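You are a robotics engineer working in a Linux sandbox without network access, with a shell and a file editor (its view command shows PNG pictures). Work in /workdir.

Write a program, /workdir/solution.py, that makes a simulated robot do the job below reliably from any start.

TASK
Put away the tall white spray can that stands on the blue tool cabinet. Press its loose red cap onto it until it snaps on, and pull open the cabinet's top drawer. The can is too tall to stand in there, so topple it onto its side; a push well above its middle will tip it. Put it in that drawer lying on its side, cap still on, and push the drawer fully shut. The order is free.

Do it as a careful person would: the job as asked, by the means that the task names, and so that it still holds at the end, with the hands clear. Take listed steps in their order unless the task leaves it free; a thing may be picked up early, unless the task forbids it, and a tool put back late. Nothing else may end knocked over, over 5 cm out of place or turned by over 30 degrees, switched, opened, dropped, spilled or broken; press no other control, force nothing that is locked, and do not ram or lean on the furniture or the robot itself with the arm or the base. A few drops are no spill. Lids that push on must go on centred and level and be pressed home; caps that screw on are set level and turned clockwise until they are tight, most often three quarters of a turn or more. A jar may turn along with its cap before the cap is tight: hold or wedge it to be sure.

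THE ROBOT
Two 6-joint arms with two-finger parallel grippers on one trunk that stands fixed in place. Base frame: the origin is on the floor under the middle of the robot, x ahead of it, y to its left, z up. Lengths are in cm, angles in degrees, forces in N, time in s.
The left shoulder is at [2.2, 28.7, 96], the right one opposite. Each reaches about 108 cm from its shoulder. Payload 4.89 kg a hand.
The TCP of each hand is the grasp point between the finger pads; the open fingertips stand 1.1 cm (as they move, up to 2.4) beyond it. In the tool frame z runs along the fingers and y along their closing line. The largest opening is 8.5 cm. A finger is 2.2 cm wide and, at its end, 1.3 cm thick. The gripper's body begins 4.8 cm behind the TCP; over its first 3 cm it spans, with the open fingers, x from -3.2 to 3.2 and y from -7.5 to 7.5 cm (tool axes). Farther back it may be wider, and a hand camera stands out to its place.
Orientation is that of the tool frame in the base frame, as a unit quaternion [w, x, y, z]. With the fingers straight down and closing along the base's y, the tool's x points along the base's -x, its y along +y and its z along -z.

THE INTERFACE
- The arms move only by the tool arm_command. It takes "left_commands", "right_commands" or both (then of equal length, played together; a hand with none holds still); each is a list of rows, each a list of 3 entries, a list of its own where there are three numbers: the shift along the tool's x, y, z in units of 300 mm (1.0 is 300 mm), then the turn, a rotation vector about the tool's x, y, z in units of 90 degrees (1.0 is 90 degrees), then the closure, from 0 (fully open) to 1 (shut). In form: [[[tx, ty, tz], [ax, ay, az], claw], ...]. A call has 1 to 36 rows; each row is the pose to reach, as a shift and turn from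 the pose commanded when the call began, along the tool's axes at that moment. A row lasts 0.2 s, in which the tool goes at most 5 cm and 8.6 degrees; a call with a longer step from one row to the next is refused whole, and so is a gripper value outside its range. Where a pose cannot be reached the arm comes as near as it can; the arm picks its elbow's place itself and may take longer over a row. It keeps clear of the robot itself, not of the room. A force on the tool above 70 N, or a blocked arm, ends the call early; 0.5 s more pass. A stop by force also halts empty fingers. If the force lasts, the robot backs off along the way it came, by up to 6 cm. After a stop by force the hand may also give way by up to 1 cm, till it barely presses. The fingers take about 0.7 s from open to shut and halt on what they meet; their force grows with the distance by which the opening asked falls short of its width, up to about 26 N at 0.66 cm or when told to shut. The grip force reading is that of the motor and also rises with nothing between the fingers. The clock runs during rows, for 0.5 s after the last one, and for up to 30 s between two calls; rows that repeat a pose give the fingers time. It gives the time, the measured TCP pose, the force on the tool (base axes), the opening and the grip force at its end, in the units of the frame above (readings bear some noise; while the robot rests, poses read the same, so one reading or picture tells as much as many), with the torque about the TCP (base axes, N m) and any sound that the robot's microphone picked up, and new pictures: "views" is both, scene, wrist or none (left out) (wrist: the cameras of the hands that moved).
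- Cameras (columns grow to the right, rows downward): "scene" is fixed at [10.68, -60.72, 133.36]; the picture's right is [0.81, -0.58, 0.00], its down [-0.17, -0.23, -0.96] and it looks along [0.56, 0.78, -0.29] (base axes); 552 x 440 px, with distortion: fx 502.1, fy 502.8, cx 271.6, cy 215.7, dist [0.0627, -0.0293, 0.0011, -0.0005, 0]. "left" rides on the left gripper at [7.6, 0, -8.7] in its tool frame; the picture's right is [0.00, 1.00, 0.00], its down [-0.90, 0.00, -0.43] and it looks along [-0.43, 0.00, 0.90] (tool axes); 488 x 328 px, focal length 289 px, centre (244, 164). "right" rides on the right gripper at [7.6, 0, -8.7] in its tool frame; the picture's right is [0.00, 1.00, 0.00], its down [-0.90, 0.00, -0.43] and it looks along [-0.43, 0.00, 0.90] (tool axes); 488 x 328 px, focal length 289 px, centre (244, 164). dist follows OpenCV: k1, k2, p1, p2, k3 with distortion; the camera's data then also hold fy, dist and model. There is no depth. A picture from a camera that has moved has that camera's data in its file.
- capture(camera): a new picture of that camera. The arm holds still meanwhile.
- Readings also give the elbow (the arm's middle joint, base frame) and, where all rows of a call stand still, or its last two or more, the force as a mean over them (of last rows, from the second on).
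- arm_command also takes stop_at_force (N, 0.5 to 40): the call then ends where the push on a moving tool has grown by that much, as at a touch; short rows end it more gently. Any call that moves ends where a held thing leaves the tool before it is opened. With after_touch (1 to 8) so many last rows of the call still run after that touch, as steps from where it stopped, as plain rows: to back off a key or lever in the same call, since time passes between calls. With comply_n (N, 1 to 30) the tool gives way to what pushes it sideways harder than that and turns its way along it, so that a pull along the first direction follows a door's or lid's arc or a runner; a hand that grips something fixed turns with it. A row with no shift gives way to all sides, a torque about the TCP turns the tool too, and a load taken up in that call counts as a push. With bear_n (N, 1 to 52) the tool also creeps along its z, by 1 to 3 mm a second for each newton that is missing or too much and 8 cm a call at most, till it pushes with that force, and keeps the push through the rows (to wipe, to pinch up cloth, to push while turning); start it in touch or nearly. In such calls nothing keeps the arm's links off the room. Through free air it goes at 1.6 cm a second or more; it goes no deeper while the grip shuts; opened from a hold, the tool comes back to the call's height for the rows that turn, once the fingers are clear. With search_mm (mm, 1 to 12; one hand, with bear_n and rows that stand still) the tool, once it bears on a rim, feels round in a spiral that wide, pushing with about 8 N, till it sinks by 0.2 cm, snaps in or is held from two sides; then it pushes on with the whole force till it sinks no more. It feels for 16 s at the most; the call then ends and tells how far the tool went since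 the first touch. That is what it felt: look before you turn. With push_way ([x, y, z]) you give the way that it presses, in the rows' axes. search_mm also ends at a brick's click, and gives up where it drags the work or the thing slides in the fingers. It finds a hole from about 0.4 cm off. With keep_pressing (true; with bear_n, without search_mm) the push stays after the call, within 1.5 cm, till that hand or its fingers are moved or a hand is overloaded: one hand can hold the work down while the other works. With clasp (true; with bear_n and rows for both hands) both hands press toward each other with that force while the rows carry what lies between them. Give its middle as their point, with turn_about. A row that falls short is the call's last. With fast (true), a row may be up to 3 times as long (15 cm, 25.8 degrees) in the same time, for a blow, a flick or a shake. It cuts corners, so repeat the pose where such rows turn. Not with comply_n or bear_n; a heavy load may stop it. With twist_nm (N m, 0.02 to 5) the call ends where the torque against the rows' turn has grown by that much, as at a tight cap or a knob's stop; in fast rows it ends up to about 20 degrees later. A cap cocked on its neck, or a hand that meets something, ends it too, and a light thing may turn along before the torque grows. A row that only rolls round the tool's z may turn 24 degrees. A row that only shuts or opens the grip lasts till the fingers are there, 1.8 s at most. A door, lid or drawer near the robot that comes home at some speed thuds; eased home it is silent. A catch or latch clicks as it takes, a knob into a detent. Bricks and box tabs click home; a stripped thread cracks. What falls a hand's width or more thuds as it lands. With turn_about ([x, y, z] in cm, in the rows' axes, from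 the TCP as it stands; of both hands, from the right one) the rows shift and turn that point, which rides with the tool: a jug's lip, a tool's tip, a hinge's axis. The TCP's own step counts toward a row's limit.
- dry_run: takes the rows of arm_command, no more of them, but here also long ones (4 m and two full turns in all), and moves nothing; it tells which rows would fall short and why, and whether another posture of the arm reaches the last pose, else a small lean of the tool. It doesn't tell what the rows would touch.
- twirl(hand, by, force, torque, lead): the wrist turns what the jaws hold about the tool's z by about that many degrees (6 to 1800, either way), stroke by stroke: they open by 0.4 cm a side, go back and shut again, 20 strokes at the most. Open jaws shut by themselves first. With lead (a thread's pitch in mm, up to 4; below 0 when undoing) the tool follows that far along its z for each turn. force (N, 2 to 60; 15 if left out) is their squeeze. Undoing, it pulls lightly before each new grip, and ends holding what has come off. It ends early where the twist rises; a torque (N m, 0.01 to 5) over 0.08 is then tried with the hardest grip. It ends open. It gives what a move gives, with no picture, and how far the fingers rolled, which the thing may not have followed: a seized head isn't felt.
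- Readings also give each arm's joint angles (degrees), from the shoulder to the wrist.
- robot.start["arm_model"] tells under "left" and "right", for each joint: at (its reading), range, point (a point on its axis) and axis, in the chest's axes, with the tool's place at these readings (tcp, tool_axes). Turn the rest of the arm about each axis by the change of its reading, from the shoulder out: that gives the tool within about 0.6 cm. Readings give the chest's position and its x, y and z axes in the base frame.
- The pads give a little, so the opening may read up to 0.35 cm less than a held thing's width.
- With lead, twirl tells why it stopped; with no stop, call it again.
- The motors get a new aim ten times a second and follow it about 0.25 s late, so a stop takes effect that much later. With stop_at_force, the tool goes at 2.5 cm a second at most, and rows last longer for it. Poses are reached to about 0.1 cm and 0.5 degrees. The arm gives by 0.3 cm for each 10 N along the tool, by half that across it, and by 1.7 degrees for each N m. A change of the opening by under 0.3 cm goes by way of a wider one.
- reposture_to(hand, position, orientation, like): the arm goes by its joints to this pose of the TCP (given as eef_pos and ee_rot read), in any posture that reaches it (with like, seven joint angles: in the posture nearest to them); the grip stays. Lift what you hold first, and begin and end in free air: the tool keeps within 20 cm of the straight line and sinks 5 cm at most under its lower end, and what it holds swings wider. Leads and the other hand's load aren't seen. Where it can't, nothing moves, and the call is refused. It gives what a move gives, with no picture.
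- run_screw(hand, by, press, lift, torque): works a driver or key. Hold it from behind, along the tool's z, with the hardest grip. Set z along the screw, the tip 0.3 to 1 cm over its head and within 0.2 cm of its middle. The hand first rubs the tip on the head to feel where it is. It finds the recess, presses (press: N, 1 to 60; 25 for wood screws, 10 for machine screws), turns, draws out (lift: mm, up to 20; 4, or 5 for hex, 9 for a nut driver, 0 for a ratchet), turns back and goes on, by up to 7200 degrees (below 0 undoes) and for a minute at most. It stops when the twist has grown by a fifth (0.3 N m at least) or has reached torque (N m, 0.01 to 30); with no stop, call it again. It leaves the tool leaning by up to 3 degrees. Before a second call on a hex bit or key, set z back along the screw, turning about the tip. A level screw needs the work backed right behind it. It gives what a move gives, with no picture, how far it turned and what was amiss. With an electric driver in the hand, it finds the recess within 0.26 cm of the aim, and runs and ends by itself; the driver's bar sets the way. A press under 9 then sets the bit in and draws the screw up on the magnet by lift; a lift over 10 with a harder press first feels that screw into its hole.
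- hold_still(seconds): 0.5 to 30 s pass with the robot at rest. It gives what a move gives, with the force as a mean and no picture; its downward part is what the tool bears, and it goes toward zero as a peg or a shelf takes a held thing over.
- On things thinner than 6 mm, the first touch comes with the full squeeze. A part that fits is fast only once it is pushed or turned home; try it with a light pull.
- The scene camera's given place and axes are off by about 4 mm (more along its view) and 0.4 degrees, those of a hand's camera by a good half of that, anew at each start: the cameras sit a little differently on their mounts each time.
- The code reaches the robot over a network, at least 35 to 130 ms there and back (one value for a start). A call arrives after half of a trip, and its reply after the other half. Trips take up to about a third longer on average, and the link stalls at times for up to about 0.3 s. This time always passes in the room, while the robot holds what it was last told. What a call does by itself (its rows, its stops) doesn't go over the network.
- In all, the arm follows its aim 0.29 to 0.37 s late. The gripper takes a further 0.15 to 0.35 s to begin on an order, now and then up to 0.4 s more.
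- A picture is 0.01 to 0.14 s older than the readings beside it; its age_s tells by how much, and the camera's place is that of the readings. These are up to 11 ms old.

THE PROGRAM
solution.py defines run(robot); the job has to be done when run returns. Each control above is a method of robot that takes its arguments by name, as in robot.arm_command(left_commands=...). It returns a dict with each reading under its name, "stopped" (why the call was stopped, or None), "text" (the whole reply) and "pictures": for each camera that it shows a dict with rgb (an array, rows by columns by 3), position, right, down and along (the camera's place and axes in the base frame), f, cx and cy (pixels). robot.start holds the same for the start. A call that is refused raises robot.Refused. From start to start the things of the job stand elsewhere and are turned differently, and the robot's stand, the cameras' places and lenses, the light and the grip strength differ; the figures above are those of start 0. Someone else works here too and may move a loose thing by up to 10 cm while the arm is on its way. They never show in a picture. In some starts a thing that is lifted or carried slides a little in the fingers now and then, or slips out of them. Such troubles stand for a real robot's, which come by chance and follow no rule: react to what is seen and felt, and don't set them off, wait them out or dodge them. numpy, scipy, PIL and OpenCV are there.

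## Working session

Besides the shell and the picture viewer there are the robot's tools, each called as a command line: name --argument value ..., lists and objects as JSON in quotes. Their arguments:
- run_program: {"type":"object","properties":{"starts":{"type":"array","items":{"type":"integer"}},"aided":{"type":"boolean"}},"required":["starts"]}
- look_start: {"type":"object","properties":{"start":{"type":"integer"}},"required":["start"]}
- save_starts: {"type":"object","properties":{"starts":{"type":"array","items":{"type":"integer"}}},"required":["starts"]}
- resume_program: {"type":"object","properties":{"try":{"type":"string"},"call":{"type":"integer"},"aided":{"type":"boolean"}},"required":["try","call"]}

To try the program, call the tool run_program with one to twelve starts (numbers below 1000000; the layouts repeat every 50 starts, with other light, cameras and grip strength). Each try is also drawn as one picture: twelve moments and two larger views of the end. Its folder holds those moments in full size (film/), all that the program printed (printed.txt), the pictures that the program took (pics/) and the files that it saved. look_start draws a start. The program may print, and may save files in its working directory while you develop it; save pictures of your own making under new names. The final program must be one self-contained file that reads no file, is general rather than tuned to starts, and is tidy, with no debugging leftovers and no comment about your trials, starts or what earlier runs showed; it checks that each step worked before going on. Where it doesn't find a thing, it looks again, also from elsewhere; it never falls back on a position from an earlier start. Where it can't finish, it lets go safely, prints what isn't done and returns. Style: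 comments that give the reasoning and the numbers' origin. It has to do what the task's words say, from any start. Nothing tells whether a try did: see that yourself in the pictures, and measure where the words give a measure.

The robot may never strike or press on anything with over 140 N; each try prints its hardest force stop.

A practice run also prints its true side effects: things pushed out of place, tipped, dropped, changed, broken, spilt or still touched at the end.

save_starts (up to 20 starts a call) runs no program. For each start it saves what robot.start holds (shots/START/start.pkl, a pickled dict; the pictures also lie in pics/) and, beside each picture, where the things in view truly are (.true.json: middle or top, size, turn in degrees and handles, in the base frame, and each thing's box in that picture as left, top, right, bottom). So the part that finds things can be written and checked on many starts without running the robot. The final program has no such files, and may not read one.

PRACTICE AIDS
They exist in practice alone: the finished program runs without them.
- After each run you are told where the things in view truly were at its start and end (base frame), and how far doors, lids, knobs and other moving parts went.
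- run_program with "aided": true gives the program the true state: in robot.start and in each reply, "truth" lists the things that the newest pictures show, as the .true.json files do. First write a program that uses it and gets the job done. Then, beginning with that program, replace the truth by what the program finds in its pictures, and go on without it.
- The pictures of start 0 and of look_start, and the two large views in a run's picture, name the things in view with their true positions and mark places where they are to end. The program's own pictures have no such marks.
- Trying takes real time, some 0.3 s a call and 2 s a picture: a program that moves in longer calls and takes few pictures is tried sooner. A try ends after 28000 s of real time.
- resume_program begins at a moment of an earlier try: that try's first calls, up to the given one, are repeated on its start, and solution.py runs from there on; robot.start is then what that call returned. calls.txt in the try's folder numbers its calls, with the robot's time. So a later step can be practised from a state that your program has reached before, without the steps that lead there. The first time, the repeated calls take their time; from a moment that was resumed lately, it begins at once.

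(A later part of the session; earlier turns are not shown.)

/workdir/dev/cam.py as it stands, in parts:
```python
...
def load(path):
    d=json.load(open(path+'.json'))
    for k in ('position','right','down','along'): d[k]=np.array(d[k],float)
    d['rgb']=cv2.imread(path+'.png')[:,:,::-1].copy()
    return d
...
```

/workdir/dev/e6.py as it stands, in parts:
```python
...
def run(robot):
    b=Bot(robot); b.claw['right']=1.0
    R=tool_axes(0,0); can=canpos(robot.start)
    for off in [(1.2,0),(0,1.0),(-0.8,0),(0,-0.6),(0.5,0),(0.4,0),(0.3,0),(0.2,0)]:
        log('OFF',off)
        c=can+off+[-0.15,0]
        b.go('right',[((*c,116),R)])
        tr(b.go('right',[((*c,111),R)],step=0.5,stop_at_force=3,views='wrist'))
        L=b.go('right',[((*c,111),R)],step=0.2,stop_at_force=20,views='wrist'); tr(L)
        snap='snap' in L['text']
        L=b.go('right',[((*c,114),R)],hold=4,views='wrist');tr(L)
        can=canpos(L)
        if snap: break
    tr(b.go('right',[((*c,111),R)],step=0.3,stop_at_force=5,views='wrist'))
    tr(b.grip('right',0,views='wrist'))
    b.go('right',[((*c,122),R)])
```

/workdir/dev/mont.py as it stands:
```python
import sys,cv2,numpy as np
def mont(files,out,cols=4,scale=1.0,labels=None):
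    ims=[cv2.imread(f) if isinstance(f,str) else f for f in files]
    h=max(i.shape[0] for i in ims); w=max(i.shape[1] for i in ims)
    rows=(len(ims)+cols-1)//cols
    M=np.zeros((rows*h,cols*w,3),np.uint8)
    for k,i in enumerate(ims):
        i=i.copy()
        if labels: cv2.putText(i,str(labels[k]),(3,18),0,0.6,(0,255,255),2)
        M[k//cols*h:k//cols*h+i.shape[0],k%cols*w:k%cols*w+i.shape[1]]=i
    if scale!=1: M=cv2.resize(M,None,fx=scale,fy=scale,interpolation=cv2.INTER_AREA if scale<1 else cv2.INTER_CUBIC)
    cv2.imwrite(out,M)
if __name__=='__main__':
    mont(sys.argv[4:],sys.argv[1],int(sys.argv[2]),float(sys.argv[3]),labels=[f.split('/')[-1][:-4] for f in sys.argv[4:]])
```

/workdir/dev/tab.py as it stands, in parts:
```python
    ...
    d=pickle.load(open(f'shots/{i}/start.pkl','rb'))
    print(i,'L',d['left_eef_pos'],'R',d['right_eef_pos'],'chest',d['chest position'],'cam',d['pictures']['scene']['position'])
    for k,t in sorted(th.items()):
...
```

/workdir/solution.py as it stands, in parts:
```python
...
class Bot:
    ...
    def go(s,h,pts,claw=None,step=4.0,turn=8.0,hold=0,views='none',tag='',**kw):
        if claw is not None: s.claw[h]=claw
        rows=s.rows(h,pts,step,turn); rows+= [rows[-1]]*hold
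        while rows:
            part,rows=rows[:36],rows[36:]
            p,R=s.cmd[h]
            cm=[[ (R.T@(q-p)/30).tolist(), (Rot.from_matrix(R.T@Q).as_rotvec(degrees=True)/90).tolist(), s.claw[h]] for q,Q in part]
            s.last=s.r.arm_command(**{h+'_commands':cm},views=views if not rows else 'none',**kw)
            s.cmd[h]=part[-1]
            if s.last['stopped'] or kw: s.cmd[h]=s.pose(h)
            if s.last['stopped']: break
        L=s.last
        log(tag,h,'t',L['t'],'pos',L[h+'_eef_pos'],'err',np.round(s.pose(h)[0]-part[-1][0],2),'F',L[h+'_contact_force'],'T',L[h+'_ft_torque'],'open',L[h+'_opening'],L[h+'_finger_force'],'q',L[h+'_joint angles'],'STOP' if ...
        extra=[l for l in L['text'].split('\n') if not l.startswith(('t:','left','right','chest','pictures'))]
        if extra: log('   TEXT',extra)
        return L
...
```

run_program --starts '[4,12,20,21,26,30,32,35]' --aided true

```text
start 4: the program ran to its end; ended at 2 s after 1 calls; force stops 0; side effects: none; picture: runs/010_start4/film.png
truly, at the start (base frame, cm): penetrating oil can middle [63.7, -15.5, 104.1], turned -130.0 degrees; top tool cabinet drawer middle [71.5, 2.0, 87.2], slid to 0.0 (shut 0.0, open 37.5)
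truly, at the end (base frame, cm): penetrating oil can middle [63.7, -15.5, 104.1], turned -130.0 degrees; top tool cabinet drawer middle [71.5, 2.0, 87.2], slid to 0.0 (shut 0.0, open 37.5); lid middle [80.7, 23.0, 117.5], turned -78.0 degrees
truly, parts that move: top tool cabinet drawer slides from 0 (shut) to 375 (open) mm: 0 at the start, 0 to 0 on the way, 0 at the end

start 12: the program ran to its end; ended at 2 s after 1 calls; force stops 0; side effects: none; picture: runs/010_start12/film.png
truly, at the start (base frame, cm): penetrating oil can middle [78.3, -21.6, 104.1], turned -143.0 degrees; top tool cabinet drawer middle [83.8, -10.3, 87.2], slid to 0.0 (shut 0.0, open 37.5); lid middle [68.3, -16.6, 98.3], turned 45.0 degrees; steel parts dish middle [67.2, -32.4, 98.1], turned -135.0 degrees
truly, at the end (base frame, cm): penetrating oil can middle [78.3, -21.6, 104.1], turned -143.0 degrees; top tool cabinet drawer middle [83.8, -10.3, 87.2], slid to 0.0 (shut 0.0, open 37.5); lid middle [68.3, -16.6, 98.3], turned 45.0 degrees
truly, parts that move: top tool cabinet drawer slides from 0 (shut) to 375 (open) mm: 0 at the start, 0 to 0 on the way, 0 at the end

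start 20: the program ran to its end; ended at 2 s after 1 calls; force stops 0; side effects: none; picture: runs/010_start20/film.png
truly, at the start (base frame, cm): penetrating oil can middle [70.0, -12.6, 104.1], turned -107.0 degrees; top tool cabinet drawer middle [61.5, 7.0, 87.2], slid to 0.0 (shut 0.0, open 37.5)
truly, at the end (base frame, cm): penetrating oil can middle [70.0, -12.6, 104.1], turned -107.0 degrees; top tool cabinet drawer middle [61.5, 7.0, 87.2], slid to 0.0 (shut 0.0, open 37.5); lid middle [83.3, 28.0, 117.5], turned -78.0 degrees
truly, parts that move: top tool cabinet drawer slides from 0 (shut) to 375 (open) mm: 0 at the start, 0 to 0 on the way, 0 at the end

start 21: the program ran to its end; ended at 2 s after 1 calls; force stops 0; side effects: none; picture: runs/010_start21/film.png
truly, at the start (base frame, cm): penetrating oil can middle [90.1, 3.1, 104.1], turned -83.0 degrees; top tool cabinet drawer middle [86.5, 2.0, 87.2], slid to 0.0 (shut 0.0, open 37.5)
truly, at the end (base frame, cm): penetrating oil can middle [90.1, 3.1, 104.1], turned -83.0 degrees; top tool cabinet drawer middle [86.5, 2.0, 87.2], slid to 0.0 (shut 0.0, open 37.5)
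truly, parts that move: top tool cabinet drawer slides from 0 (shut) to 375 (open) mm: 0 at the start, 0 to 0 on the way, 0 at the end

start 26: the program ran to its end; ended at 2 s after 1 calls; force stops 0; side effects: none; picture: runs/010_start26/film.png
truly, at the start (base frame, cm): penetrating oil can middle [60.3, 10.6, 104.1], turned 162.0 degrees; top tool cabinet drawer middle [66.5, 2.0, 87.2], slid to 0.0 (shut 0.0, open 37.5); lid middle [70.4, 16.1, 117.5], turned -78.0 degrees; motor oil bottle middle [70.4, 16.1, 107.1], turned -78.0 degrees; lid middle [60.0, -12.9, 98.3], turned 90.0 degrees
truly, at the end (base frame, cm): penetrating oil can middle [60.3, 10.6, 104.1], turned 162.0 degrees; top tool cabinet drawer middle [66.5, 2.0, 87.2], slid to 0.0 (shut 0.0, open 37.5); lid middle [70.4, 16.1, 117.5], turned -78.0 degrees; motor oil bottle middle [70.4, 16.1, 107.1], turned -78.0 degrees; lid middle [60.0, -12.9, 98.3], turned 90.0 degrees
truly, parts that move: top tool cabinet drawer slides from 0 (shut) to 375 (open) mm: 0 at the start, 0 to 0 on the way, 0 at the end

start 30: the program ran to its end; ended at 2 s after 1 calls; force stops 0; side effects: none; picture: runs/010_start30/film.png
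truly, at the start (base frame, cm): penetrating oil can middle [72.0, 6.6, 104.1], turned -131.0 degrees; top tool cabinet drawer middle [66.5, 2.0, 87.2], slid to 0.0 (shut 0.0, open 37.5); lid middle [70.4, 19.6, 117.5], turned -78.0 degrees; motor oil bottle middle [70.4, 19.6, 107.1], turned -78.0 degrees; lid middle [60.0, -9.4, 98.3], turned 90.0 degrees
truly, at the end (base frame, cm): penetrating oil can middle [72.0, 6.6, 104.1], turned -131.0 degrees; top tool cabinet drawer middle [66.5, 2.0, 87.2], slid to 0.0 (shut 0.0, open 37.5); lid middle [70.4, 19.6, 117.5], turned -78.0 degrees; motor oil bottle middle [70.4, 19.6, 107.1], turned -78.0 degrees; lid middle [60.0, -9.4, 98.3], turned 90.0 degrees
truly, parts that move: top tool cabinet drawer slides from 0 (shut) to 375 (open) mm: 0 at the start, 0 to 0 on the way, 0 at the end

start 32: the program ran to its end; ended at 2 s after 1 calls; force stops 0; side effects: none; picture: runs/010_start32/film.png
truly, at the start (base frame, cm): penetrating oil can middle [72.8, 0.8, 104.1], turned 4.0 degrees; top tool cabinet drawer middle [71.5, 7.0, 87.2], slid to 0.0 (shut 0.0, open 37.5); lid middle [65.0, -7.9, 98.3], turned 90.0 degrees; lid middle [75.4, 21.1, 117.5], turned -78.0 degrees
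truly, at the end (base frame, cm): penetrating oil can middle [72.8, 0.8, 104.1], turned 4.0 degrees; top tool cabinet drawer middle [71.5, 7.0, 87.2], slid to 0.0 (shut 0.0, open 37.5); lid middle [75.4, 21.1, 117.5], turned -78.0 degrees; motor oil bottle middle [75.4, 21.1, 107.1], turned -78.0 degrees; lid middle [65.0, -7.9, 98.3], turned 90.0 degrees
truly, parts that move: top tool cabinet drawer slides from 0 (shut) to 375 (open) mm: 0 at the start, 0 to 0 on the way, 0 at the end

start 35: the program ran to its end; ended at 2 s after 1 calls; force stops 0; side effects: none; picture: runs/010_start35/film.png
truly, at the start (base frame, cm): penetrating oil can middle [64.5, 20.3, 104.1], turned -132.0 degrees; top tool cabinet drawer middle [71.5, 7.0, 87.2], slid to 0.0 (shut 0.0, open 37.5); lid middle [65.0, -7.8, 98.3], turned 90.0 degrees; lid middle [75.4, 21.2, 117.5], turned -78.0 degrees
truly, at the end (base frame, cm): penetrating oil can middle [64.5, 20.3, 104.1], turned -132.0 degrees; top tool cabinet drawer middle [71.5, 7.0, 87.2], slid to 0.0 (shut 0.0, open 37.5); lid middle [75.4, 21.2, 117.5], turned -78.0 degrees; lid middle [65.0, -7.8, 98.3], turned 90.0 degrees; motor oil bottle middle [75.4, 21.2, 107.1], turned -78.0 degrees
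truly, parts that move: top tool cabinet drawer slides from 0 (shut) to 375 (open) mm: 0 at the start, 0 to 0 on the way, 0 at the end
```

```bash
cd /workdir; python3 - <<'E'
import pickle,glob,sys
sys.path.insert(0,'dev')
from mont import mont
ims=[];lab=[]
for f in sorted(glob.glob('runs/010_*/survey.pkl')):
    d=pickle.load(open(f,'rb'))
    for h in ('right','left'):
        ims.append(d['pictures'][h]['rgb'][:,:,::-1]);lab.append(f.split('/')[1][9:]+h[0])
mont(ims,'dev/m1.png',4,0.95,lab)
E
```

```text
(no output)
```

View /workdir/dev/m1.png

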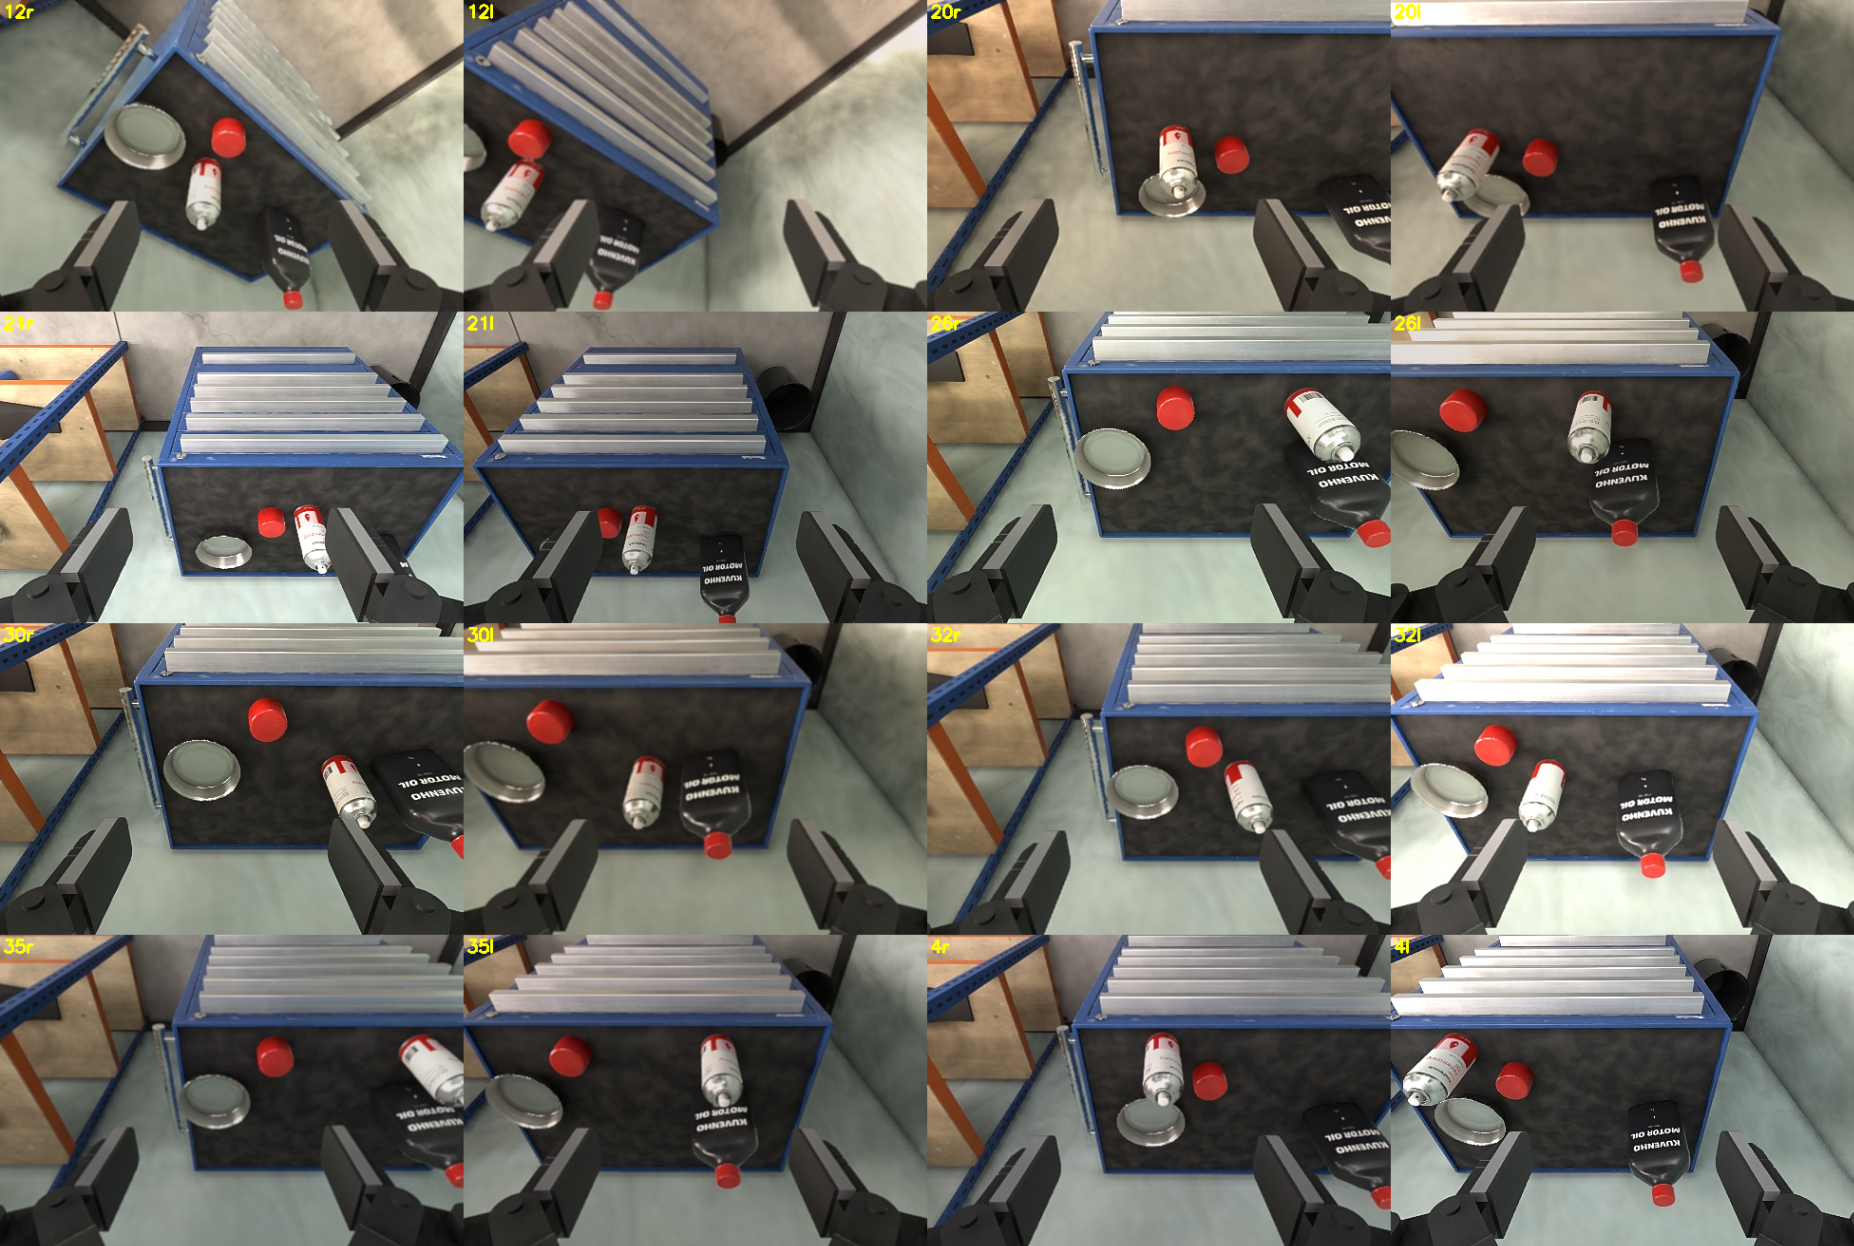

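```bash
mkdir -p /workdir/src; cd /workdir; cat > src/p1_head.py <<'E'
"""Cap the spray can, topple it, lay it in the tool cabinet's top drawer and shut that.

The hand cameras find the cabinet by its blue rim and the loose things by their outlines.
Each grip is chosen from many candidates with a model of the arms and of what is in the
way. Each step looks before it touches and checks afterwards; after a mishap the program
looks at the whole top again and goes on from what it finds there.

Lengths are in cm, angles in degrees, forces in N; places are in the base frame.
"""
import math
from dataclasses import dataclass
from itertools import product

import cv2
import numpy as np
from scipy.spatial.transform import Rotation

# The cabinet, measured by triangulation and by touch. Its own frame has the origin at the
# middle of the mat's front edge, u running into the cabinet and v to the left.
MAT_Z = 96.0            # the rubber mat on top
RIM_Z = 96.9            # the blue rim round the mat
RIM_WIDTH = 0.9
MAT_DEPTH = 43.7
MAT_HALF = 33.2
FRONT_U = -0.7          # face of the shut drawer
LIP_U = -4.0            # front of the handle, an L-section whose lip hangs down
LIP_Z = 91.6            # middle of the lip
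LIP_HEIGHT = 2.4
DRAWER_Z = 85.2         # the drawer's floor
DRAWER_TOP = 92.8
DRAWER_HALF = 29.5      # inside

# The loose things, measured in the same way.
RADIUS = 3.3            # of the can and of its cap
CAP_HEIGHT = 4.6
SEAT = 13.0             # the snapped-on cap's edge over the can's foot
NOZZLE = 16.2           # height of the bare can
CAN_HEIGHT = SEAT + CAP_HEIGHT
BALANCE = 7.8           # the can's centre of mass over its foot: it tips at a 23 degree lean

UP = np.array([0.0, 0.0, 1.0])
HANDS = ("right", "left")


class Setback(Exception):
    """A step did not go as planned; a fresh look may still save the job."""


def unit(vector):
    return vector / np.maximum(np.linalg.norm(vector, axis=-1, keepdims=True), 1e-9)


def heading(yaw):
    """The level unit vector (or vectors) that points along a yaw."""
    angle = np.radians(yaw)
    return np.stack([np.cos(angle), np.sin(angle), np.zeros_like(angle)], axis=-1)


def yaw_of(vector):
    return math.degrees(math.atan2(vector[1], vector[0]))


def turn(axis, angle):
    return Rotation.from_rotvec(np.radians(angle) * np.asarray(axis, float)).as_matrix()


def ramp(value, low, high):
    return np.clip((value - low) / (high - low), 0.0, 1.0)


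def tip_reach(opening):
    """How far the fingertips stand beyond the TCP: 1.1 when open, 2.4 when shut."""
    return 2.4 - 1.3 * (opening / 8.5) ** 2


@dataclass
class Cabinet:
    origin: np.ndarray      # on the floor
    yaw: float              # of the direction u
    drawn: float = 0.0      # how far the top drawer stands out

    @property
    def axes(self):
        return turn(UP, self.yaw)

    def place(self, u, v, z):
        return self.origin + np.stack(np.broadcast_arrays(u, v, z), axis=-1) @ self.axes.T

    def local(self, points):
        return (points - self.origin) @ self.axes
E
cat > src/p2_see.py <<'E'


# ---------------------------------------------------------------------------- seeing

class View:
    """A hand camera's picture as maps (0 to 1) of the colours that matter."""

    def __init__(self, picture, tcp, tool, opening):
        self.eye = np.array(picture["position"], float)
        self.axes = np.array([picture[k] for k in ("right", "down", "along")], float)
        self.focal = picture["f"]
        self.middle = np.array([picture["cx"], picture["cy"]]) - 0.5   # as array indices
        rgb = cv2.GaussianBlur(picture["rgb"].astype(np.float32), (0, 0), 0.6)
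        r, g, b = cv2.split(rgb)
        # Ratios, so that brightness and colour cast matter little. The cap's red stands at
        # 0.5 to 0.75 and the rim's blue near 0.6; orange has far more green than blue.
        excess = r - np.maximum(g, b)
        red = (ramp(excess / (r + 20), 0.22, 0.42) * ramp(excess, 12, 35)
               * ramp((g - b) / (r + 20), 0.24, 0.14))
        blue = ramp((b - r) / (b + 20), 0.18, 0.38)
        # The mat and the black fingers always fill the darkest third of the picture. The
        # label and the steel are over twice as bright as they, even in the shade.
        grey = rgb.mean(axis=2)
        pale = ramp(grey / np.percentile(grey, 20), 1.7, 2.5) * (1 - red) * (1 - blue)
        self.maps = {"red": red, "blue": blue, "pale": pale, "solid": red + pale,
                     "dark": np.clip(1 - red - blue - pale, 0, 1)}
        self.clear = np.ones(grey.shape, np.float32)
        for side in (-1, 1):
            self.hide_finger(tcp, tool, opening, side)

    def hide_finger(self, tcp, tool, opening, side):
        tip, inner = tip_reach(opening), opening / 2
        pad = product((-1.2, 1.2), (inner, inner + 1.4), (tip + 0.1, tip - 4.0))
        link = product((-1.6, 1.6), (inner + 0.4, inner + 3.2), (tip - 3.6, tip - 6.5))
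        for box in (pad, link):
            self.hide(tcp + (np.array(list(box)) * [1, side, 1]) @ tool.T)

    def hide(self, points):
        """Leave out of all scores what the hull of these points covers."""
        hull = cv2.convexHull(np.clip(self.pixels(points), -5000, 5000).astype(np.int32))
        cv2.fillConvexPoly(self.clear, hull, 0.0)
        cv2.polylines(self.clear, [hull], True, 0.0, 3)

    def without(self, things):
        """A copy of the view in which the things are hidden."""
        other = object.__new__(View)
        other.__dict__.update(self.__dict__, clear=self.clear.copy())
        for thing in things:
            other.hide(thing.hull(0.2))
        return other

    def pixels(self, points):
        seen = (points - self.eye) @ self.axes.T
        return self.middle + self.focal * seen[..., :2] / np.maximum(seen[..., 2:], 0.05)

    def read(self, colour, pixels):
        """A map's values at the pixels, and whether each of them is in plain view."""
        flat = pixels.reshape(-1, 2).astype(np.float32)
        # remap takes at most 32767 columns, so the list is folded into rows.
        folded = np.resize(flat, (-(-len(flat) // 256), 256, 2))
        return [cv2.remap(image, folded, None, cv2.INTER_LINEAR)
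                .ravel()[:len(flat)].reshape(pixels.shape[:-1])
                for image in (self.maps[colour], self.clear)]

    def sample(self, colour, points):
        return self.read(colour, self.pixels(points))


def rim_sides():
    """For each side of the mat: points along it (u, v) and its outward normal."""
    along = np.linspace(0.04, 0.96, 40)
    across, deep, one = (2 * along - 1) * MAT_HALF, along * MAT_DEPTH, np.ones(40)
    return [(np.c_[0 * one, across], (-1, 0)), (np.c_[MAT_DEPTH * one, across], (1, 0)),
            (np.c_[deep, MAT_HALF * one], (0, 1)), (np.c_[deep, -MAT_HALF * one], (0, -1))]


def find_cabinet(views):
    """The cabinet, as a blue rectangle with a dark inside, or None."""
    # A plan of the room at the rim's height, 1 cm to a pixel.
    xs, ys = np.arange(-40.0, 200), np.arange(-120.0, 120)
    grid = np.stack(np.broadcast_arrays(xs[None], ys[:, None], RIM_Z), axis=-1)
    plans = {}
    for colour in ("blue", "dark"):
        values = np.max([np.prod(view.sample(colour, grid), axis=0) for view in views], axis=0)
        plans[colour] = cv2.dilate(values, np.ones((3, 3))) if colour == "blue" else values
    best, cabinet = 0.0, None
    for yaw in range(-66, 67, 2):
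        axes, total = turn(UP, yaw)[:2, :2], 0.0
        for colour, offset in (("blue", 0.5), ("dark", -3.0)):
            spots = np.concatenate([p + offset * np.array(n) for p, n in rim_sides()]) @ axes.T
            stencil = np.zeros((121, 121), np.float32)
            np.add.at(stencil, tuple(np.rint(spots[:, ::-1] + 60).astype(int).T), 0.5 / len(spots))
            total = total + cv2.matchTemplate(plans[colour], stencil, cv2.TM_CCORR)
        row, column = np.unravel_index(total.argmax(), total.shape)
        if total.max() > best:
            best, cabinet = total.max(), Cabinet(np.array([xs[column + 60], ys[row + 60], 0]), yaw)
    if best < 0.55:
        return None
    for span in (3.0, 1.5, 1.0):
        cabinet = cabinet and fit_rim(views, cabinet, span)
    return cabinet


def fit_rim(views, cabinet, span):
    """Shift and turn the cabinet onto the edges from mat to rim, sought within the span."""
    offsets = np.linspace(-span, span, 61)
    rows, misses = [], []
    for view, (spots, normal) in product(views, rim_sides()):
        normal = np.array(normal)
        # From outside the rim's top hides the mat's edge; from inside its foot is seen.
        outside = (cabinet.local(view.eye)[:2] - spots[0]) @ normal > 0
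        lines = spots[:, None] + offsets[:, None] * normal
        points = cabinet.place(lines[..., 0], lines[..., 1], RIM_Z if outside else MAT_Z)
        blue, clear = view.sample("blue", points)
        dark, _ = view.sample("dark", points)
        for spot, b, d, c in zip(spots, blue, dark, clear):
            first = np.argmax(b > 0.5)
            if c.min() > 0.9 and first > 3 and d[:first].mean() > 0.7:
                rows.append([*normal, spot[0] * normal[1] - spot[1] * normal[0]])
                misses.append(offsets[first] - span / 60)
    rows, misses = np.array(rows).reshape(-1, 3), np.array(misses)
    if np.abs(rows[:, :2]).sum(axis=0).min() < 15:
        return None
    weight = np.ones(len(misses))
    for _ in range(5):
        shift = np.linalg.lstsq(rows * weight[:, None], misses * weight, rcond=None)[0]
        weight = 1 / np.hypot(1, (rows @ shift - misses) / 0.3)
    return Cabinet(cabinet.place(shift[0], shift[1], 0.0), cabinet.yaw + math.degrees(shift[2]))


@dataclass(frozen=True)
class Shape:
    """A round thing: its outline as (height, radius) rings and the colours of its side."""
    rings: tuple
    colour: str         # the map in which the whole thing stands out from the mat
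    bands: tuple        # (height, map)


LABEL = ((0.8, "red"), (3.0, "solid"), (6.5, "pale"), (9.0, "pale"), (11.5, "pale"))
BARE = Shape(((0, RADIUS), (12.8, RADIUS), (14.5, 1.7), (NOZZLE, 0.8)), "solid", LABEL)
CAPPED = Shape(((0, RADIUS), (CAN_HEIGHT - 0.3, RADIUS), (CAN_HEIGHT, RADIUS - 0.3)), "solid",
               LABEL + ((14.2, "red"), (16.4, "red")))
CAP = Shape(((0, RADIUS), (CAP_HEIGHT - 0.3, RADIUS), (CAP_HEIGHT, RADIUS - 0.3)), "red",
            ((0.8, "red"), (2.3, "red"), (3.8, "red")))
# The dish's outer wall mirrors the mat and the oil bottle is as black as the mat, so the
# one is known by its mouth and the other by its small red screw cap.
DISH = Shape(((4.0, 7.4), (4.2, 7.4)), "pale", ((4.1, "pale"),))
BOTTLE = Shape(((20.4, 2.0), (22.6, 2.0)), "red", ((21.0, "red"), (22.0, "red")))


@dataclass
class Thing:
    shape: Shape
    foot: np.ndarray
    axis: np.ndarray
    score: float = 0.0

    @property
    def upright(self):
        return self.axis[2] > 0.9

    @property
    def middle(self):
        return self.at(self.shape.rings[-1][0] / 2)

    def at(self, height):
        return self.foot + height * self.axis

    def hull(self, margin=0.0):
        first = unit(np.cross(self.axis, [0.36, 0.48, 0.8]))
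        circle = heading(np.arange(0.0, 360, 12))[:, :2] @ [first, np.cross(self.axis, first)]
        return np.concatenate([self.at(h) + (r + margin) * circle for h, r in self.shape.rings])


def colour_match(views, shape, feet, axes):
    """For many poses at once: how well the side's colours fit, less clutter beside it."""
    radius = shape.rings[0][1]
    angles = np.radians([-55, -20, 20, 55])[:, None]
    total, count = 0.0, 0.0
    for view in views:
        side = unit(np.cross(axes, view.eye - feet))[:, None]
        front = np.cross(side, axes[:, None])
        facing = 0.85 * radius * (np.cos(angles) * front + np.sin(angles) * side)
        beside = (radius + 1.2) * np.array([[-1], [1]]) * side
        for height, colour in shape.bands:
            centres = (feet + height * axes)[:, None]
            value, clear = view.sample(colour, centres + facing)
            total, count = total + (value * clear).sum(axis=1), count + clear.sum(axis=1)
            value, clear = view.sample(shape.colour, centres + beside)
            total = total - 0.7 * (value * clear).sum(axis=1)
    # Counting part of what is hidden as a miss favours poses that are seen in full.
    return total / (0.8 * count + 0.2 * len(angles) * len(shape.bands) * len(views))


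def outline_match(views, thing, blur):
    """How sharply the thing's colour ends at its outline, within about `blur` cm."""
    total, count = 0.0, 0.0
    for view in views:
        ring = cv2.convexHull(view.pixels(thing.hull()).astype(np.float32))[:, 0]
        edges = np.roll(ring, -1, axis=0) - ring
        lengths = np.linalg.norm(edges, axis=1)
        ends = np.cumsum(lengths)
        stations = (np.arange(64) + 0.5) / 64 * ends[-1]
        edge = np.searchsorted(ends, stations)
        along = unit(edges[edge])
        spots = ring[edge] + along * (stations - ends[edge] + lengths[edge])[:, None]
        outward = along[:, ::-1] * [1, -1]
        reach = blur * view.focal / np.linalg.norm(thing.middle - view.eye) + 1.0
        steps = reach * np.array([-1, -0.6, -0.25, 0.25, 0.6, 1])[:, None, None]
        value, clear = view.read(thing.shape.colour, spots + steps * outward)
        clear = clear.min(axis=0)
        total += (value[:3].mean(axis=0) - value[3:].mean(axis=0)) @ clear
        count += clear.sum()
    return total / (0.85 * count + 0.15 * 64 * len(views))


def refine(views, posed, freedoms, blurs=(1.0, 0.4, 0.15)):
    """Climb to the best outline. `posed` makes a Thing of so many numbers, each about in cm."""
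    values = np.zeros(freedoms)
    moves = np.concatenate([np.eye(freedoms), -np.eye(freedoms)])
    for blur in blurs:
        best = outline_match(views, posed(values), blur)
        for _ in range(25):
            trials = values + 0.35 * blur * moves
            scores = [outline_match(views, posed(trial), blur) for trial in trials]
            if max(scores) <= best:
                break
            best, values = max(scores), trials[np.argmax(scores)]
    thing = posed(values)
    colours = colour_match(views, thing.shape, thing.foot[None], thing.axis[None])[0]
    thing.score = (outline_match(views, thing, 0.4) + colours) / 2
    return thing


def resting(shape, middle, yaw):
    """The thing at rest over a point of its support: upright, or lying along a yaw."""
    if yaw is None:
        return Thing(shape, middle, UP)
    axis = heading(yaw)
    return Thing(shape, middle + RADIUS * UP - shape.rings[-1][0] / 2 * axis, axis)


def search(views, shape, spots, lying=False):
    """The best fit of a shape that rests over one of the spots."""
    yaws = np.arange(0.0, 360, 15) if lying else [None]
    poses = [resting(shape, spots, yaw) for yaw in yaws]
    scores = np.array([colour_match(views, shape, p.foot, np.tile(p.axis, (len(spots), 1)))
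                       for p in poses])
    found = []
    for _ in range(3):
        k, i = np.unravel_index(scores.argmax(), scores.shape)
        if found and scores[k, i] < 0.3:
            break

        def posed(v, spot=spots[i], yaw=yaws[k]):
            return resting(shape, spot + [v[0], v[1], 0], yaw + 8 * v[2] if lying else None)

        found.append(refine(views, posed, 3 if lying else 2))
        # The next candidate must be elsewhere, or lie the other way round.
        alike = [not lying or heading(yaw) @ heading(yaws[k]) > 0 for yaw in yaws]
        scores[np.ix_(alike, np.linalg.norm(spots - spots[i], axis=1) < 4)] = -1
    return max(found, key=lambda thing: thing.score)


def mat_spots(cabinet, step=1.0):
    u, v = np.meshgrid(np.arange(2.5, MAT_DEPTH - 2, step), np.arange(2.5 - MAT_HALF, MAT_HALF - 2, step))
    return cabinet.place(u.ravel(), v.ravel(), MAT_Z)
E
cat > dev/tv.py <<'E'
import pickle,glob,sys,time,json
import numpy as np,cv2
exec(open('src/p1_head.py').read()+open('src/p2_see.py').read())
sys.path.insert(0,'dev')
from mont import mont
np.set_printoptions(precision=2,suppress=True)
def views_of(d):
    out=[]
    for h in HANDS:
        if h in d['pictures']:
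            w,x,y,z=d[h+'_ee_rot']
            out.append(View(d['pictures'][h],np.array(d[h+'_eef_pos']),Rotation.from_quat([x,y,z,w]).as_matrix(),d[h+'_opening']))
    return out
def draw(v,rgb,things):
    im=rgb[:,:,::-1].copy()
    im[v.clear<0.5]=im[v.clear<0.5]//2+np.array([60,0,60],np.uint8)
    for t in things:
        cv2.polylines(im,[cv2.convexHull(np.rint(v.pixels(t.hull())).astype(np.int32))],True,(0,255,0),1)
    return im
if __name__=='__main__':
  ims=[]
  for f in sorted(glob.glob('runs/010_*/survey.pkl')):
    n=f.split('/')[1][9:]
    d=pickle.load(open(f,'rb')); V=views_of(d)
    T=[t for c in ('scene','left','right') for t in json.load(open(f'shots/{n}/pics/000_{c}.true.json'))['things']]+d['truth']
    g=lambda key:next((np.array(t['centre']) for t in T if key(t)),np.full(3,np.nan))
    t0=time.time(); cab=find_cabinet(V); t1=time.time()
    dr=[t for t in T if t['name'].startswith('top')][0]
    sp=mat_spots(cab)
    can=search(V,BARE,sp); c2=search(V,CAPPED,sp); t2=time.time(); ly=search(V,CAPPED,mat_spots(cab,1.5),True); t3=time.time()
    V1=[v.without([can]) for v in V]; cap=search(V1,CAP,sp); capl=search(V1,CAP,mat_spots(cab,1.5),True)
    V2=[v.without([cap]) for v in V1]; dish=search(V2,DISH,sp); bot=search(V2,BOTTLE,sp)
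    e=lambda th,key:f'{(th.foot-g(key))[:2]} {th.score:.2f}'
    print(n,'handle',cab.local(np.array(dr['handles'][0]))[:2],f'{cab.yaw:.2f}','can',e(can,lambda t:'can' in t['name']),f'(capped {c2.score:.2f} lying {ly.score:.2f})','cap',e(cap,lambda t:t['name']=='lid' and t['size'][0]>6),f'({capl.score:.2f})','dish',e(dish,lambda t:'dish' in t['name']),'bot',e(bot,lambda t:t['name']=='lid' and t['size'][0]<6),f'{t1-t0:.1f} {t2-t1:.1f} {t3-t2:.1f}')
    for v,h in zip(V,HANDS): ims.append(draw(v,d['pictures'][h]['rgb'],[can,cap,dish,bot]))
  mont(ims[:8],'dev/m1.png',4,0.95)
E
python3 dev/tv.py
```

```text
12 handle [-4.31  0.35] -44.64 can [ 0.19 -0.05] 0.81 (capped 0.57 lying 0.44) cap [ 0.01 -0.2 ] 0.85 (0.77) dish [0.03 0.  ] 0.57 bot [nan nan] 0.87 2.1 0.4 0.8
20 handle [-4.29 -0.04] -0.35 can [ 0.34 -0.08] 0.75 (capped 0.53 lying 0.37) cap [nan nan] 0.86 (0.79) dish [nan nan] 0.54 bot [0.74 0.31] 0.80 2.3 0.3 0.5
21 handle [-4.22 -0.01] -0.01 can [0.23 0.05] 0.91 (capped 0.63 lying 0.38) cap [nan nan] 0.88 (0.82) dish [nan nan] 0.55 bot [nan nan] 0.65 1.5 0.3 0.8
26 handle [-4.04  0.15] -0.06 can [-0.15  0.1 ] 0.79 (capped 0.57 lying 0.33) cap [0.27 0.19] 0.81 (0.70) dish [nan nan] 0.70 bot [-0.45  0.03] 0.90 1.5 0.2 0.5
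30 handle [-4.11  0.38] 0.04 can [-0.14 -0.12] 0.88 (capped 0.65 lying 0.36) cap [-0.19 -0.22] 0.87 (0.81) dish [nan nan] 0.73 bot [-0.36 -0.2 ] 0.86 1.5 0.2 0.5
32 handle [-4.38  0.19] 0.14 can [-0.45  0.05] 0.80 (capped 0.61 lying 0.37) cap [ 0.07 -0.02] 0.83 (0.82) dish [nan nan] 0.66 bot [-0.25 -0.34] 0.77 2.1 0.4 0.6
35 handle [-3.93 -0.04] 0.08 can [-0.14 -0.16] 0.81 (capped 0.62 lying 0.36) cap [-0.16 -0.2 ] 0.93 (0.77) dish [nan nan] 0.73 bot [-0.55 -0.19] 0.80 1.9 0.2 0.4
4 handle [-4.25  0.25] 0.18 can [ 0.25 -0.13] 0.83 (capped 0.60 lying 0.32) cap [nan nan] 0.92 (0.79) dish [nan nan] 0.81 bot [-0.73 -0.14] 0.78 2.1 0.3 0.7
```

View /workdir/dev/m1.png

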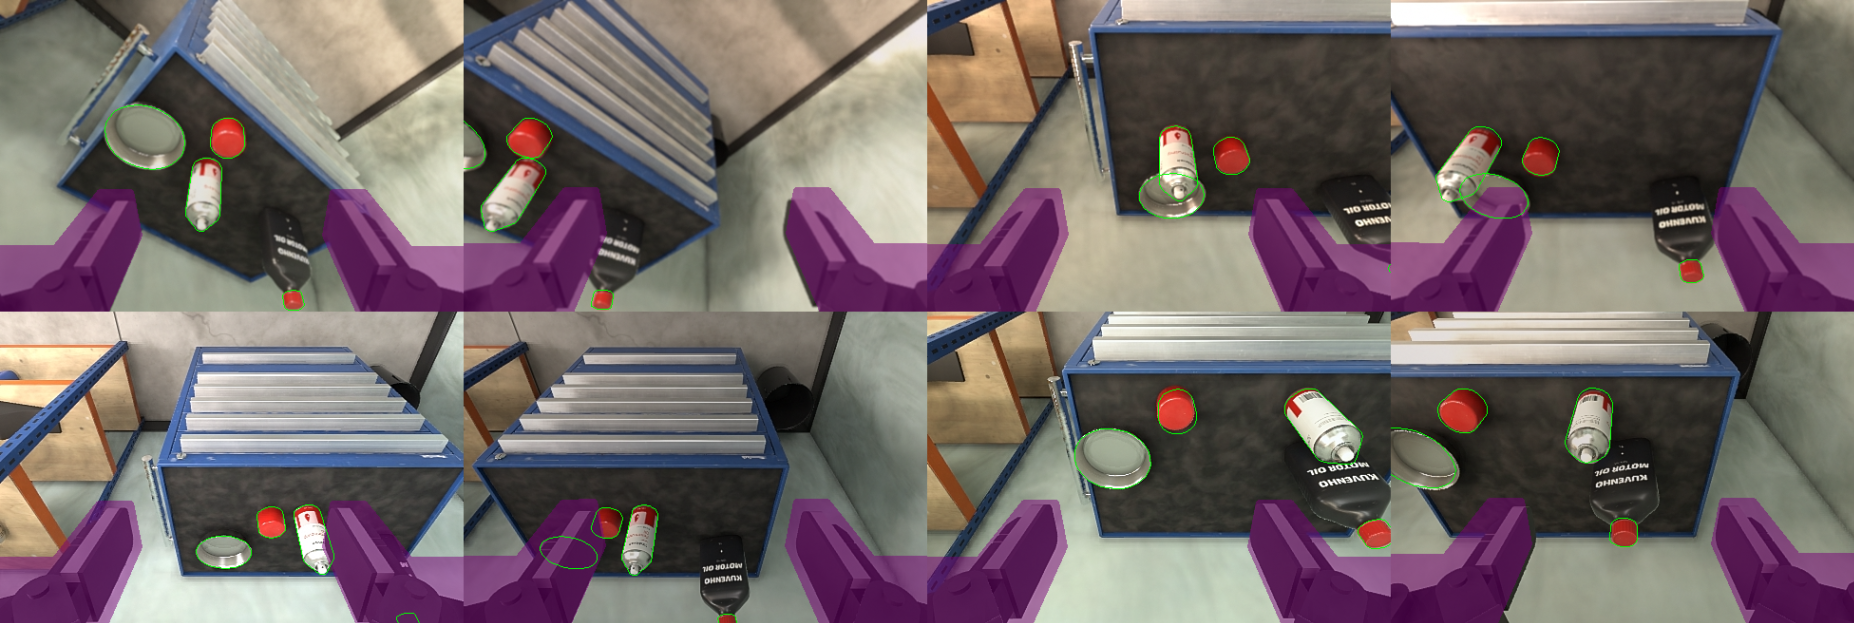

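```bash
cd /workdir; python3 - <<'E'
s=open('src/p1_head.py').read()
s=s.replace("FRONT_U = -0.7 ","FRONT_U = -1.0 ").replace("LIP_U = -4.0 ","LIP_U = -4.3 ")
open('src/p1_head.py','w').write(s)
s=open('src/p2_see.py').read()
s=s.replace("""    bands: tuple        # (height, map)
""","""    bands: tuple        # (height, map)
    bulk: tuple         # (bottom, top, radius) of the cylinders that the hands keep out of

    @property
    def length(self):
        return self.rings[-1][0]
""")
a=s.index('BARE = Shape');b=s.index('@dataclass\nclass Thing')
s=s[:a]+'''BARE = Shape(((0, RADIUS), (12.8, RADIUS), (14.5, 1.7), (NOZZLE, 0.8)), "solid", LABEL,
             ((0, 14.0, RADIUS), (14.0, NOZZLE, 1.8)))
CAPPED = Shape(((0, RADIUS), (CAN_HEIGHT - 0.3, RADIUS), (CAN_HEIGHT, RADIUS - 0.3)), "solid",
               LABEL + ((14.2, "red"), (16.4, "red")), ((0, CAN_HEIGHT, RADIUS),))
CAP = Shape(((0, RADIUS), (CAP_HEIGHT - 0.3, RADIUS), (CAP_HEIGHT, RADIUS - 0.3)), "red",
            ((0.8, "red"), (2.3, "red"), (3.8, "red")), ((0, CAP_HEIGHT, RADIUS),))
# The dish's outer wall mirrors the mat and the oil bottle is as black as the mat, so the
# one is known by its mouth and the other by its small red screw cap. The bottle's bulk
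# takes in its 11.7 by 5.8 body however that is turned.
DISH = Shape(((4.0, 7.4), (4.2, 7.4)), "pale", ((4.1, "pale"),), ((0, 4.2, 7.5),))
BOTTLE = Shape(((20.4, 2.0), (22.6, 2.0)), "red", ((21.0, "red"), (22.0, "red")),
               ((0, 17.0, 6.2), (17.0, 19.5, 4.5), (19.5, 22.6, 2.2)))


'''+s[b:]
s=s.replace("@dataclass\nclass Thing","@dataclass(eq=False)\nclass Thing")
s=s.replace("self.at(self.shape.rings[-1][0] / 2)","self.at(self.shape.length / 2)").replace("shape.rings[-1][0] / 2 * axis","shape.length / 2 * axis")
s=s.replace('''    def hull(self, margin=0.0):''','''    def distance(self, points):
        """From the points to the thing's bulk; below 0 inside it."""
        offset = points - self.foot
        height = offset @ self.axis
        out = np.sqrt(np.maximum((offset ** 2).sum(axis=-1) - height ** 2, 0))
        gaps = [box_gap(np.stack([out - r, np.maximum(bottom - height, height - top)], axis=-1))
                for bottom, top, r in self.shape.bulk]
        return np.min(gaps, axis=0)

    def hull(self, margin=0.0):''')
s=s.replace('''(tip + 0.1, tip - 4.0))''','''(tip - 0.3, tip - 4.0))''').replace("(inner, inner + 1.4)","(inner - 0.1, inner + 1.4)")
a=s.index('def mat_spots')
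s=s[:a]+'''def grid(cabinet, u_from, u_to, half, z, step):
    u, v = np.meshgrid(np.arange(u_from, u_to, step), np.arange(-half, half, step))
    return cabinet.place(u.ravel(), v.ravel(), z)


def mat_spots(cabinet, step, margin=2.5):
    return grid(cabinet, margin, MAT_DEPTH - margin, MAT_HALF - margin, MAT_Z, step)


def find_again(view, thing, others):
    """The thing in a close view, sought within 2 cm of where it was, or None."""
    views = [view.without(hiding(view, thing, others))]
    lying = not thing.upright
    spot = thing.middle - RADIUS * UP if lying else thing.foot

    def posed(v):
        yaw = yaw_of(thing.axis) + 8 * v[2] if lying else None
        return resting(thing.shape, spot + [v[0], v[1], 0], yaw)

    found = refine(views, posed, 3 if lying else 2)
    near = np.linalg.norm(found.middle - thing.middle) < 2 and found.axis @ thing.axis > 0.96
    return found if near and found.score > SURE else None


def hiding(view, thing, others):
    """Those of the others that stand nearer to the camera than the thing."""
    reach = np.linalg.norm((thing.foot - view.eye)[:2])
    return [other for other in others if other is not thing and other.shape is not BOTTLE
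            and np.linalg.norm((other.foot - view.eye)[:2]) < reach]


def measure_drawer(view, cabinet):
    """How far the top drawer stands out, or None: its handle is the first pale strip."""
    drawn = np.arange(-1.5, 39, 0.1)
    points = cabinet.place(FRONT_U - drawn, np.arange(-26.0, 27, 2)[:, None], DRAWER_TOP)
    pale, clear = view.sample("pale", points)
    # The middle value across the drawer is blind to the can, which covers a third at most.
    seen = clear.sum(axis=0) >= 8
    share = (pale * clear).sum(axis=0) / np.maximum(clear.sum(axis=0), 1)
    strip = np.convolve(seen & (share > 0.7), np.ones(15), "valid") == 15
    first = strip.argmax()
    return float(drawn[first]) if strip.any() and first > 0 and seen[first - 1] else None
'''
s=s.replace('''class View:''','''SURE = 0.5              # a right fit scores 0.55 to 0.95, one on the wrong thing about 0.35


class View:''',1)
s=s.replace("    grid = np.stack(np.broadcast_arrays(xs[None]","    plane = np.stack(np.broadcast_arrays(xs[None]").replace("view.sample(colour, grid)","view.sample(colour, plane)")
open('src/p2_see.py','w').write(s)
s=open('src/p1_head.py').read()
s=s.replace('''def tip_reach''','''def box_gap(beyond):
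    """Distance to a box, from how far a point is beyond its faces along each axis."""
    return np.linalg.norm(np.maximum(beyond, 0), axis=-1) + np.minimum(beyond.max(axis=-1), 0)


def tool_axes(yaw, tilt=0.0):
    """The tool with its jaws level and its camera looking along the yaw.

    At tilt 0 the fingers point down; a positive tilt swings them forward along the yaw.
    """
    return turn(UP, yaw) @ turn([0, -1, 0], tilt) @ np.diag([-1.0, 1.0, -1.0])


def tip_reach''')
open('src/p1_head.py','w').write(s)
E
cat > src/p3_arm.py <<'E'


# ---------------------------------------------------------------------------- the arms

# Link lengths, from the joints' points in robot.start["arm_model"].
UPPER_ARM, FOREARM, WRIST_SIDE, WRIST_LINK, HAND_LENGTH = 42.5, 39.2, 13.4, 10.0, 24.2
# The joints' ranges less about 6 degrees; the elbow also keeps off the stretched-out pose.
JOINT_LOW = np.array([-164, -89, 16, -60, -164, -169])
JOINT_HIGH = np.array([164, 106, 158, 267, 164, 169])
OPEN = 8.5
ARM_BALLS = 16          # the first so many balls of an arm's model are its links, not its hand


def hand_balls(opening):
    """Balls (x, y, z, radius) in the tool frame that cover the gripper and its camera."""
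    tip, inner = tip_reach(opening), opening / 2
    finger = [(0, inner + 0.65, tip - 1.0, 1.25), (0, inner + 0.65, tip - 2.7, 1.3),
              (0, inner + 1.2, tip - 4.8, 1.9), (0, 3.2 + inner / 2.5, -6.5, 2.7),
              (0, 3.8, -9.5, 2.9)]
    body = [(0, 0, -8.5, 3.7), (0, 0, -12.5, 4.3), (0, 0, -17.5, 4.4),
            (8.2, 0, -9.8, 2.4), (5.0, 0, -11.0, 2.0), (-4.6, 0, -10.0, 2.8)]
    return np.array(finger + [(x, -y, z, r) for x, y, z, r in finger] + body, float)


class Arm:
    """One arm: its geometry, its readings and the calls that move it."""

    def __init__(self, robot, hand):
        self.robot, self.hand = robot, hand
        self.mirror = np.array([1.0, 1.0 if hand == "left" else -1.0, 1.0])
        self.base = (np.array(robot.start["arm_model"][hand]["point"][0])
                     + robot.start["chest position"])
        self.reading = robot.start
        self.aim = self.pose        # the pose commanded last, from which the rows count
        self.width = OPEN           # the opening commanded last
        self.load = None            # the Thing in the fingers, in the tool frame
        self.source = None          # the pose at which that was picked up
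        self.home = None            # joints at which the arm waits and looks

    # Geometry. The formulas are those of the left arm; the right is its mirror image.

    def solve(self, tcp, tool, flipped=False):
        """The six joint angles for poses (any leading shape), and which are within range."""
        ahead = tool[..., 2] * self.mirror
        wrist = (tcp - self.base) * self.mirror - HAND_LENGTH * ahead
        spread = np.maximum(np.hypot(wrist[..., 0], wrist[..., 1]), WRIST_SIDE)
        swing = np.degrees(np.arctan2(wrist[..., 1], wrist[..., 0]) + np.arcsin(WRIST_SIDE / spread))
        radial, outward = heading(swing), heading(swing + 90)
        sign = -1 if flipped else 1
        bend = sign * np.arccos(np.clip(-(ahead * outward).sum(axis=-1), -1, 1))
        link = sign * unit(np.cross(ahead, outward))
        end = wrist - WRIST_LINK * link
        out, up = (end * radial).sum(axis=-1), end[..., 2]
        cosine = np.clip((out ** 2 + up ** 2 - UPPER_ARM ** 2 - FOREARM ** 2)
                         / (2 * UPPER_ARM * FOREARM), -1, 1)
        elbow = np.arccos(cosine)
        lift = np.arctan2(out, up) - np.arctan2(FOREARM * np.sin(elbow), UPPER_ARM + FOREARM * cosine)
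        pitch = lift + elbow - np.arctan2(-link[..., 2], (link * radial).sum(axis=-1))
        across = tool[..., 0] * self.mirror
        roll = np.arctan2((np.cross(link, across) * ahead).sum(axis=-1), -(link * across).sum(axis=-1))
        joints = np.degrees(np.stack([-np.radians(swing), lift, elbow, pitch, bend, roll], axis=-1))
        joints[..., 3] = (joints[..., 3] + 76) % 360 - 76
        # The wrist is singular where its bend is 0.
        usable = ((joints > JOINT_LOW) & (joints < JOINT_HIGH)).all(axis=-1) & (abs(joints[..., 4]) > 25)
        return joints, usable

    def chain(self, joints):
        """For rows of joint angles: TCPs, tool axes and the centres of the links' balls."""
        _, lift, elbow, pitch, bend, roll = np.radians(joints).T[..., None]
        radial, outward = heading(-joints[:, 0]), heading(90 - joints[:, 0])
        knee = UPPER_ARM * (np.sin(lift) * radial + np.cos(lift) * UP)
        end = knee + FOREARM * (np.sin(lift + elbow) * radial + np.cos(lift + elbow) * UP)
        link = np.cos(lift + elbow - pitch) * radial - np.sin(lift + elbow - pitch) * UP
        ahead = np.sin(bend) * np.cross(outward, link) - np.cos(bend) * outward
        across = (np.sin(roll) * np.cross(ahead, link) - np.cos(roll) * link) * self.mirror
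        side = -WRIST_SIDE * outward
        wrist = end + side + WRIST_LINK * link
        centres = ([0 * knee] + [side + k * knee for k in (0, 0.25, 0.5, 0.75, 1)]
                   + [knee + k * (end - knee) for k in (0, 0.2, 0.4, 0.6, 0.8, 1)]
                   + [end + side / 2, end + side - 2 * link, wrist - 2 * ahead, wrist + 2 * ahead])
        tcp = (wrist + HAND_LENGTH * ahead) * self.mirror + self.base
        ahead = ahead * self.mirror
        tool = np.stack([across, np.cross(ahead, across), ahead], axis=-1)
        return tcp, tool, np.stack(centres, axis=1) * self.mirror + self.base

    def balls(self, joints, opening, load=None):
        """Centres and radii of balls that cover the arm, its hand and what that holds."""
        tcp, tool, centres = self.chain(joints)
        radii = [8.0, 7.5, 6.5, 6.5, 6.5, 7.0, 7.0, 5.5, 5.0, 5.0, 5.0, 6.0, 5.0, 5.5, 5.5, 5.0]
        hand = hand_balls(opening)
        if load is not None:
            # Balls 0.5 cm wider than the thing reach nearly to the edges of its ends.
            heights = np.linspace(2.3, load.shape.length - 2.3, int(load.shape.length // 3))
            hand = np.vstack([hand] + [[*load.at(h), RADIUS + 0.5] for h in heights])
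        riding = tcp[:, None] + np.einsum("nij,kj->nki", tool, hand[:, :3])
        return np.concatenate([centres, riding], axis=1), np.r_[radii, hand[:, 3]]

    # Readings.

    @property
    def pose(self):
        w, x, y, z = self.reading[self.hand + "_ee_rot"]
        return (np.array(self.reading[self.hand + "_eef_pos"], float),
                Rotation.from_quat([x, y, z, w]).as_matrix())

    @property
    def flipped(self):
        return self.reading[self.hand + "_joint angles"][5] < 0

    @property
    def joints(self):
        return self.solve(*self.aim, self.flipped)[0]

    @property
    def opening(self):
        return self.reading[self.hand + "_opening"]

    def heard(self, sound):
        return any(line.startswith("heard") and sound in line
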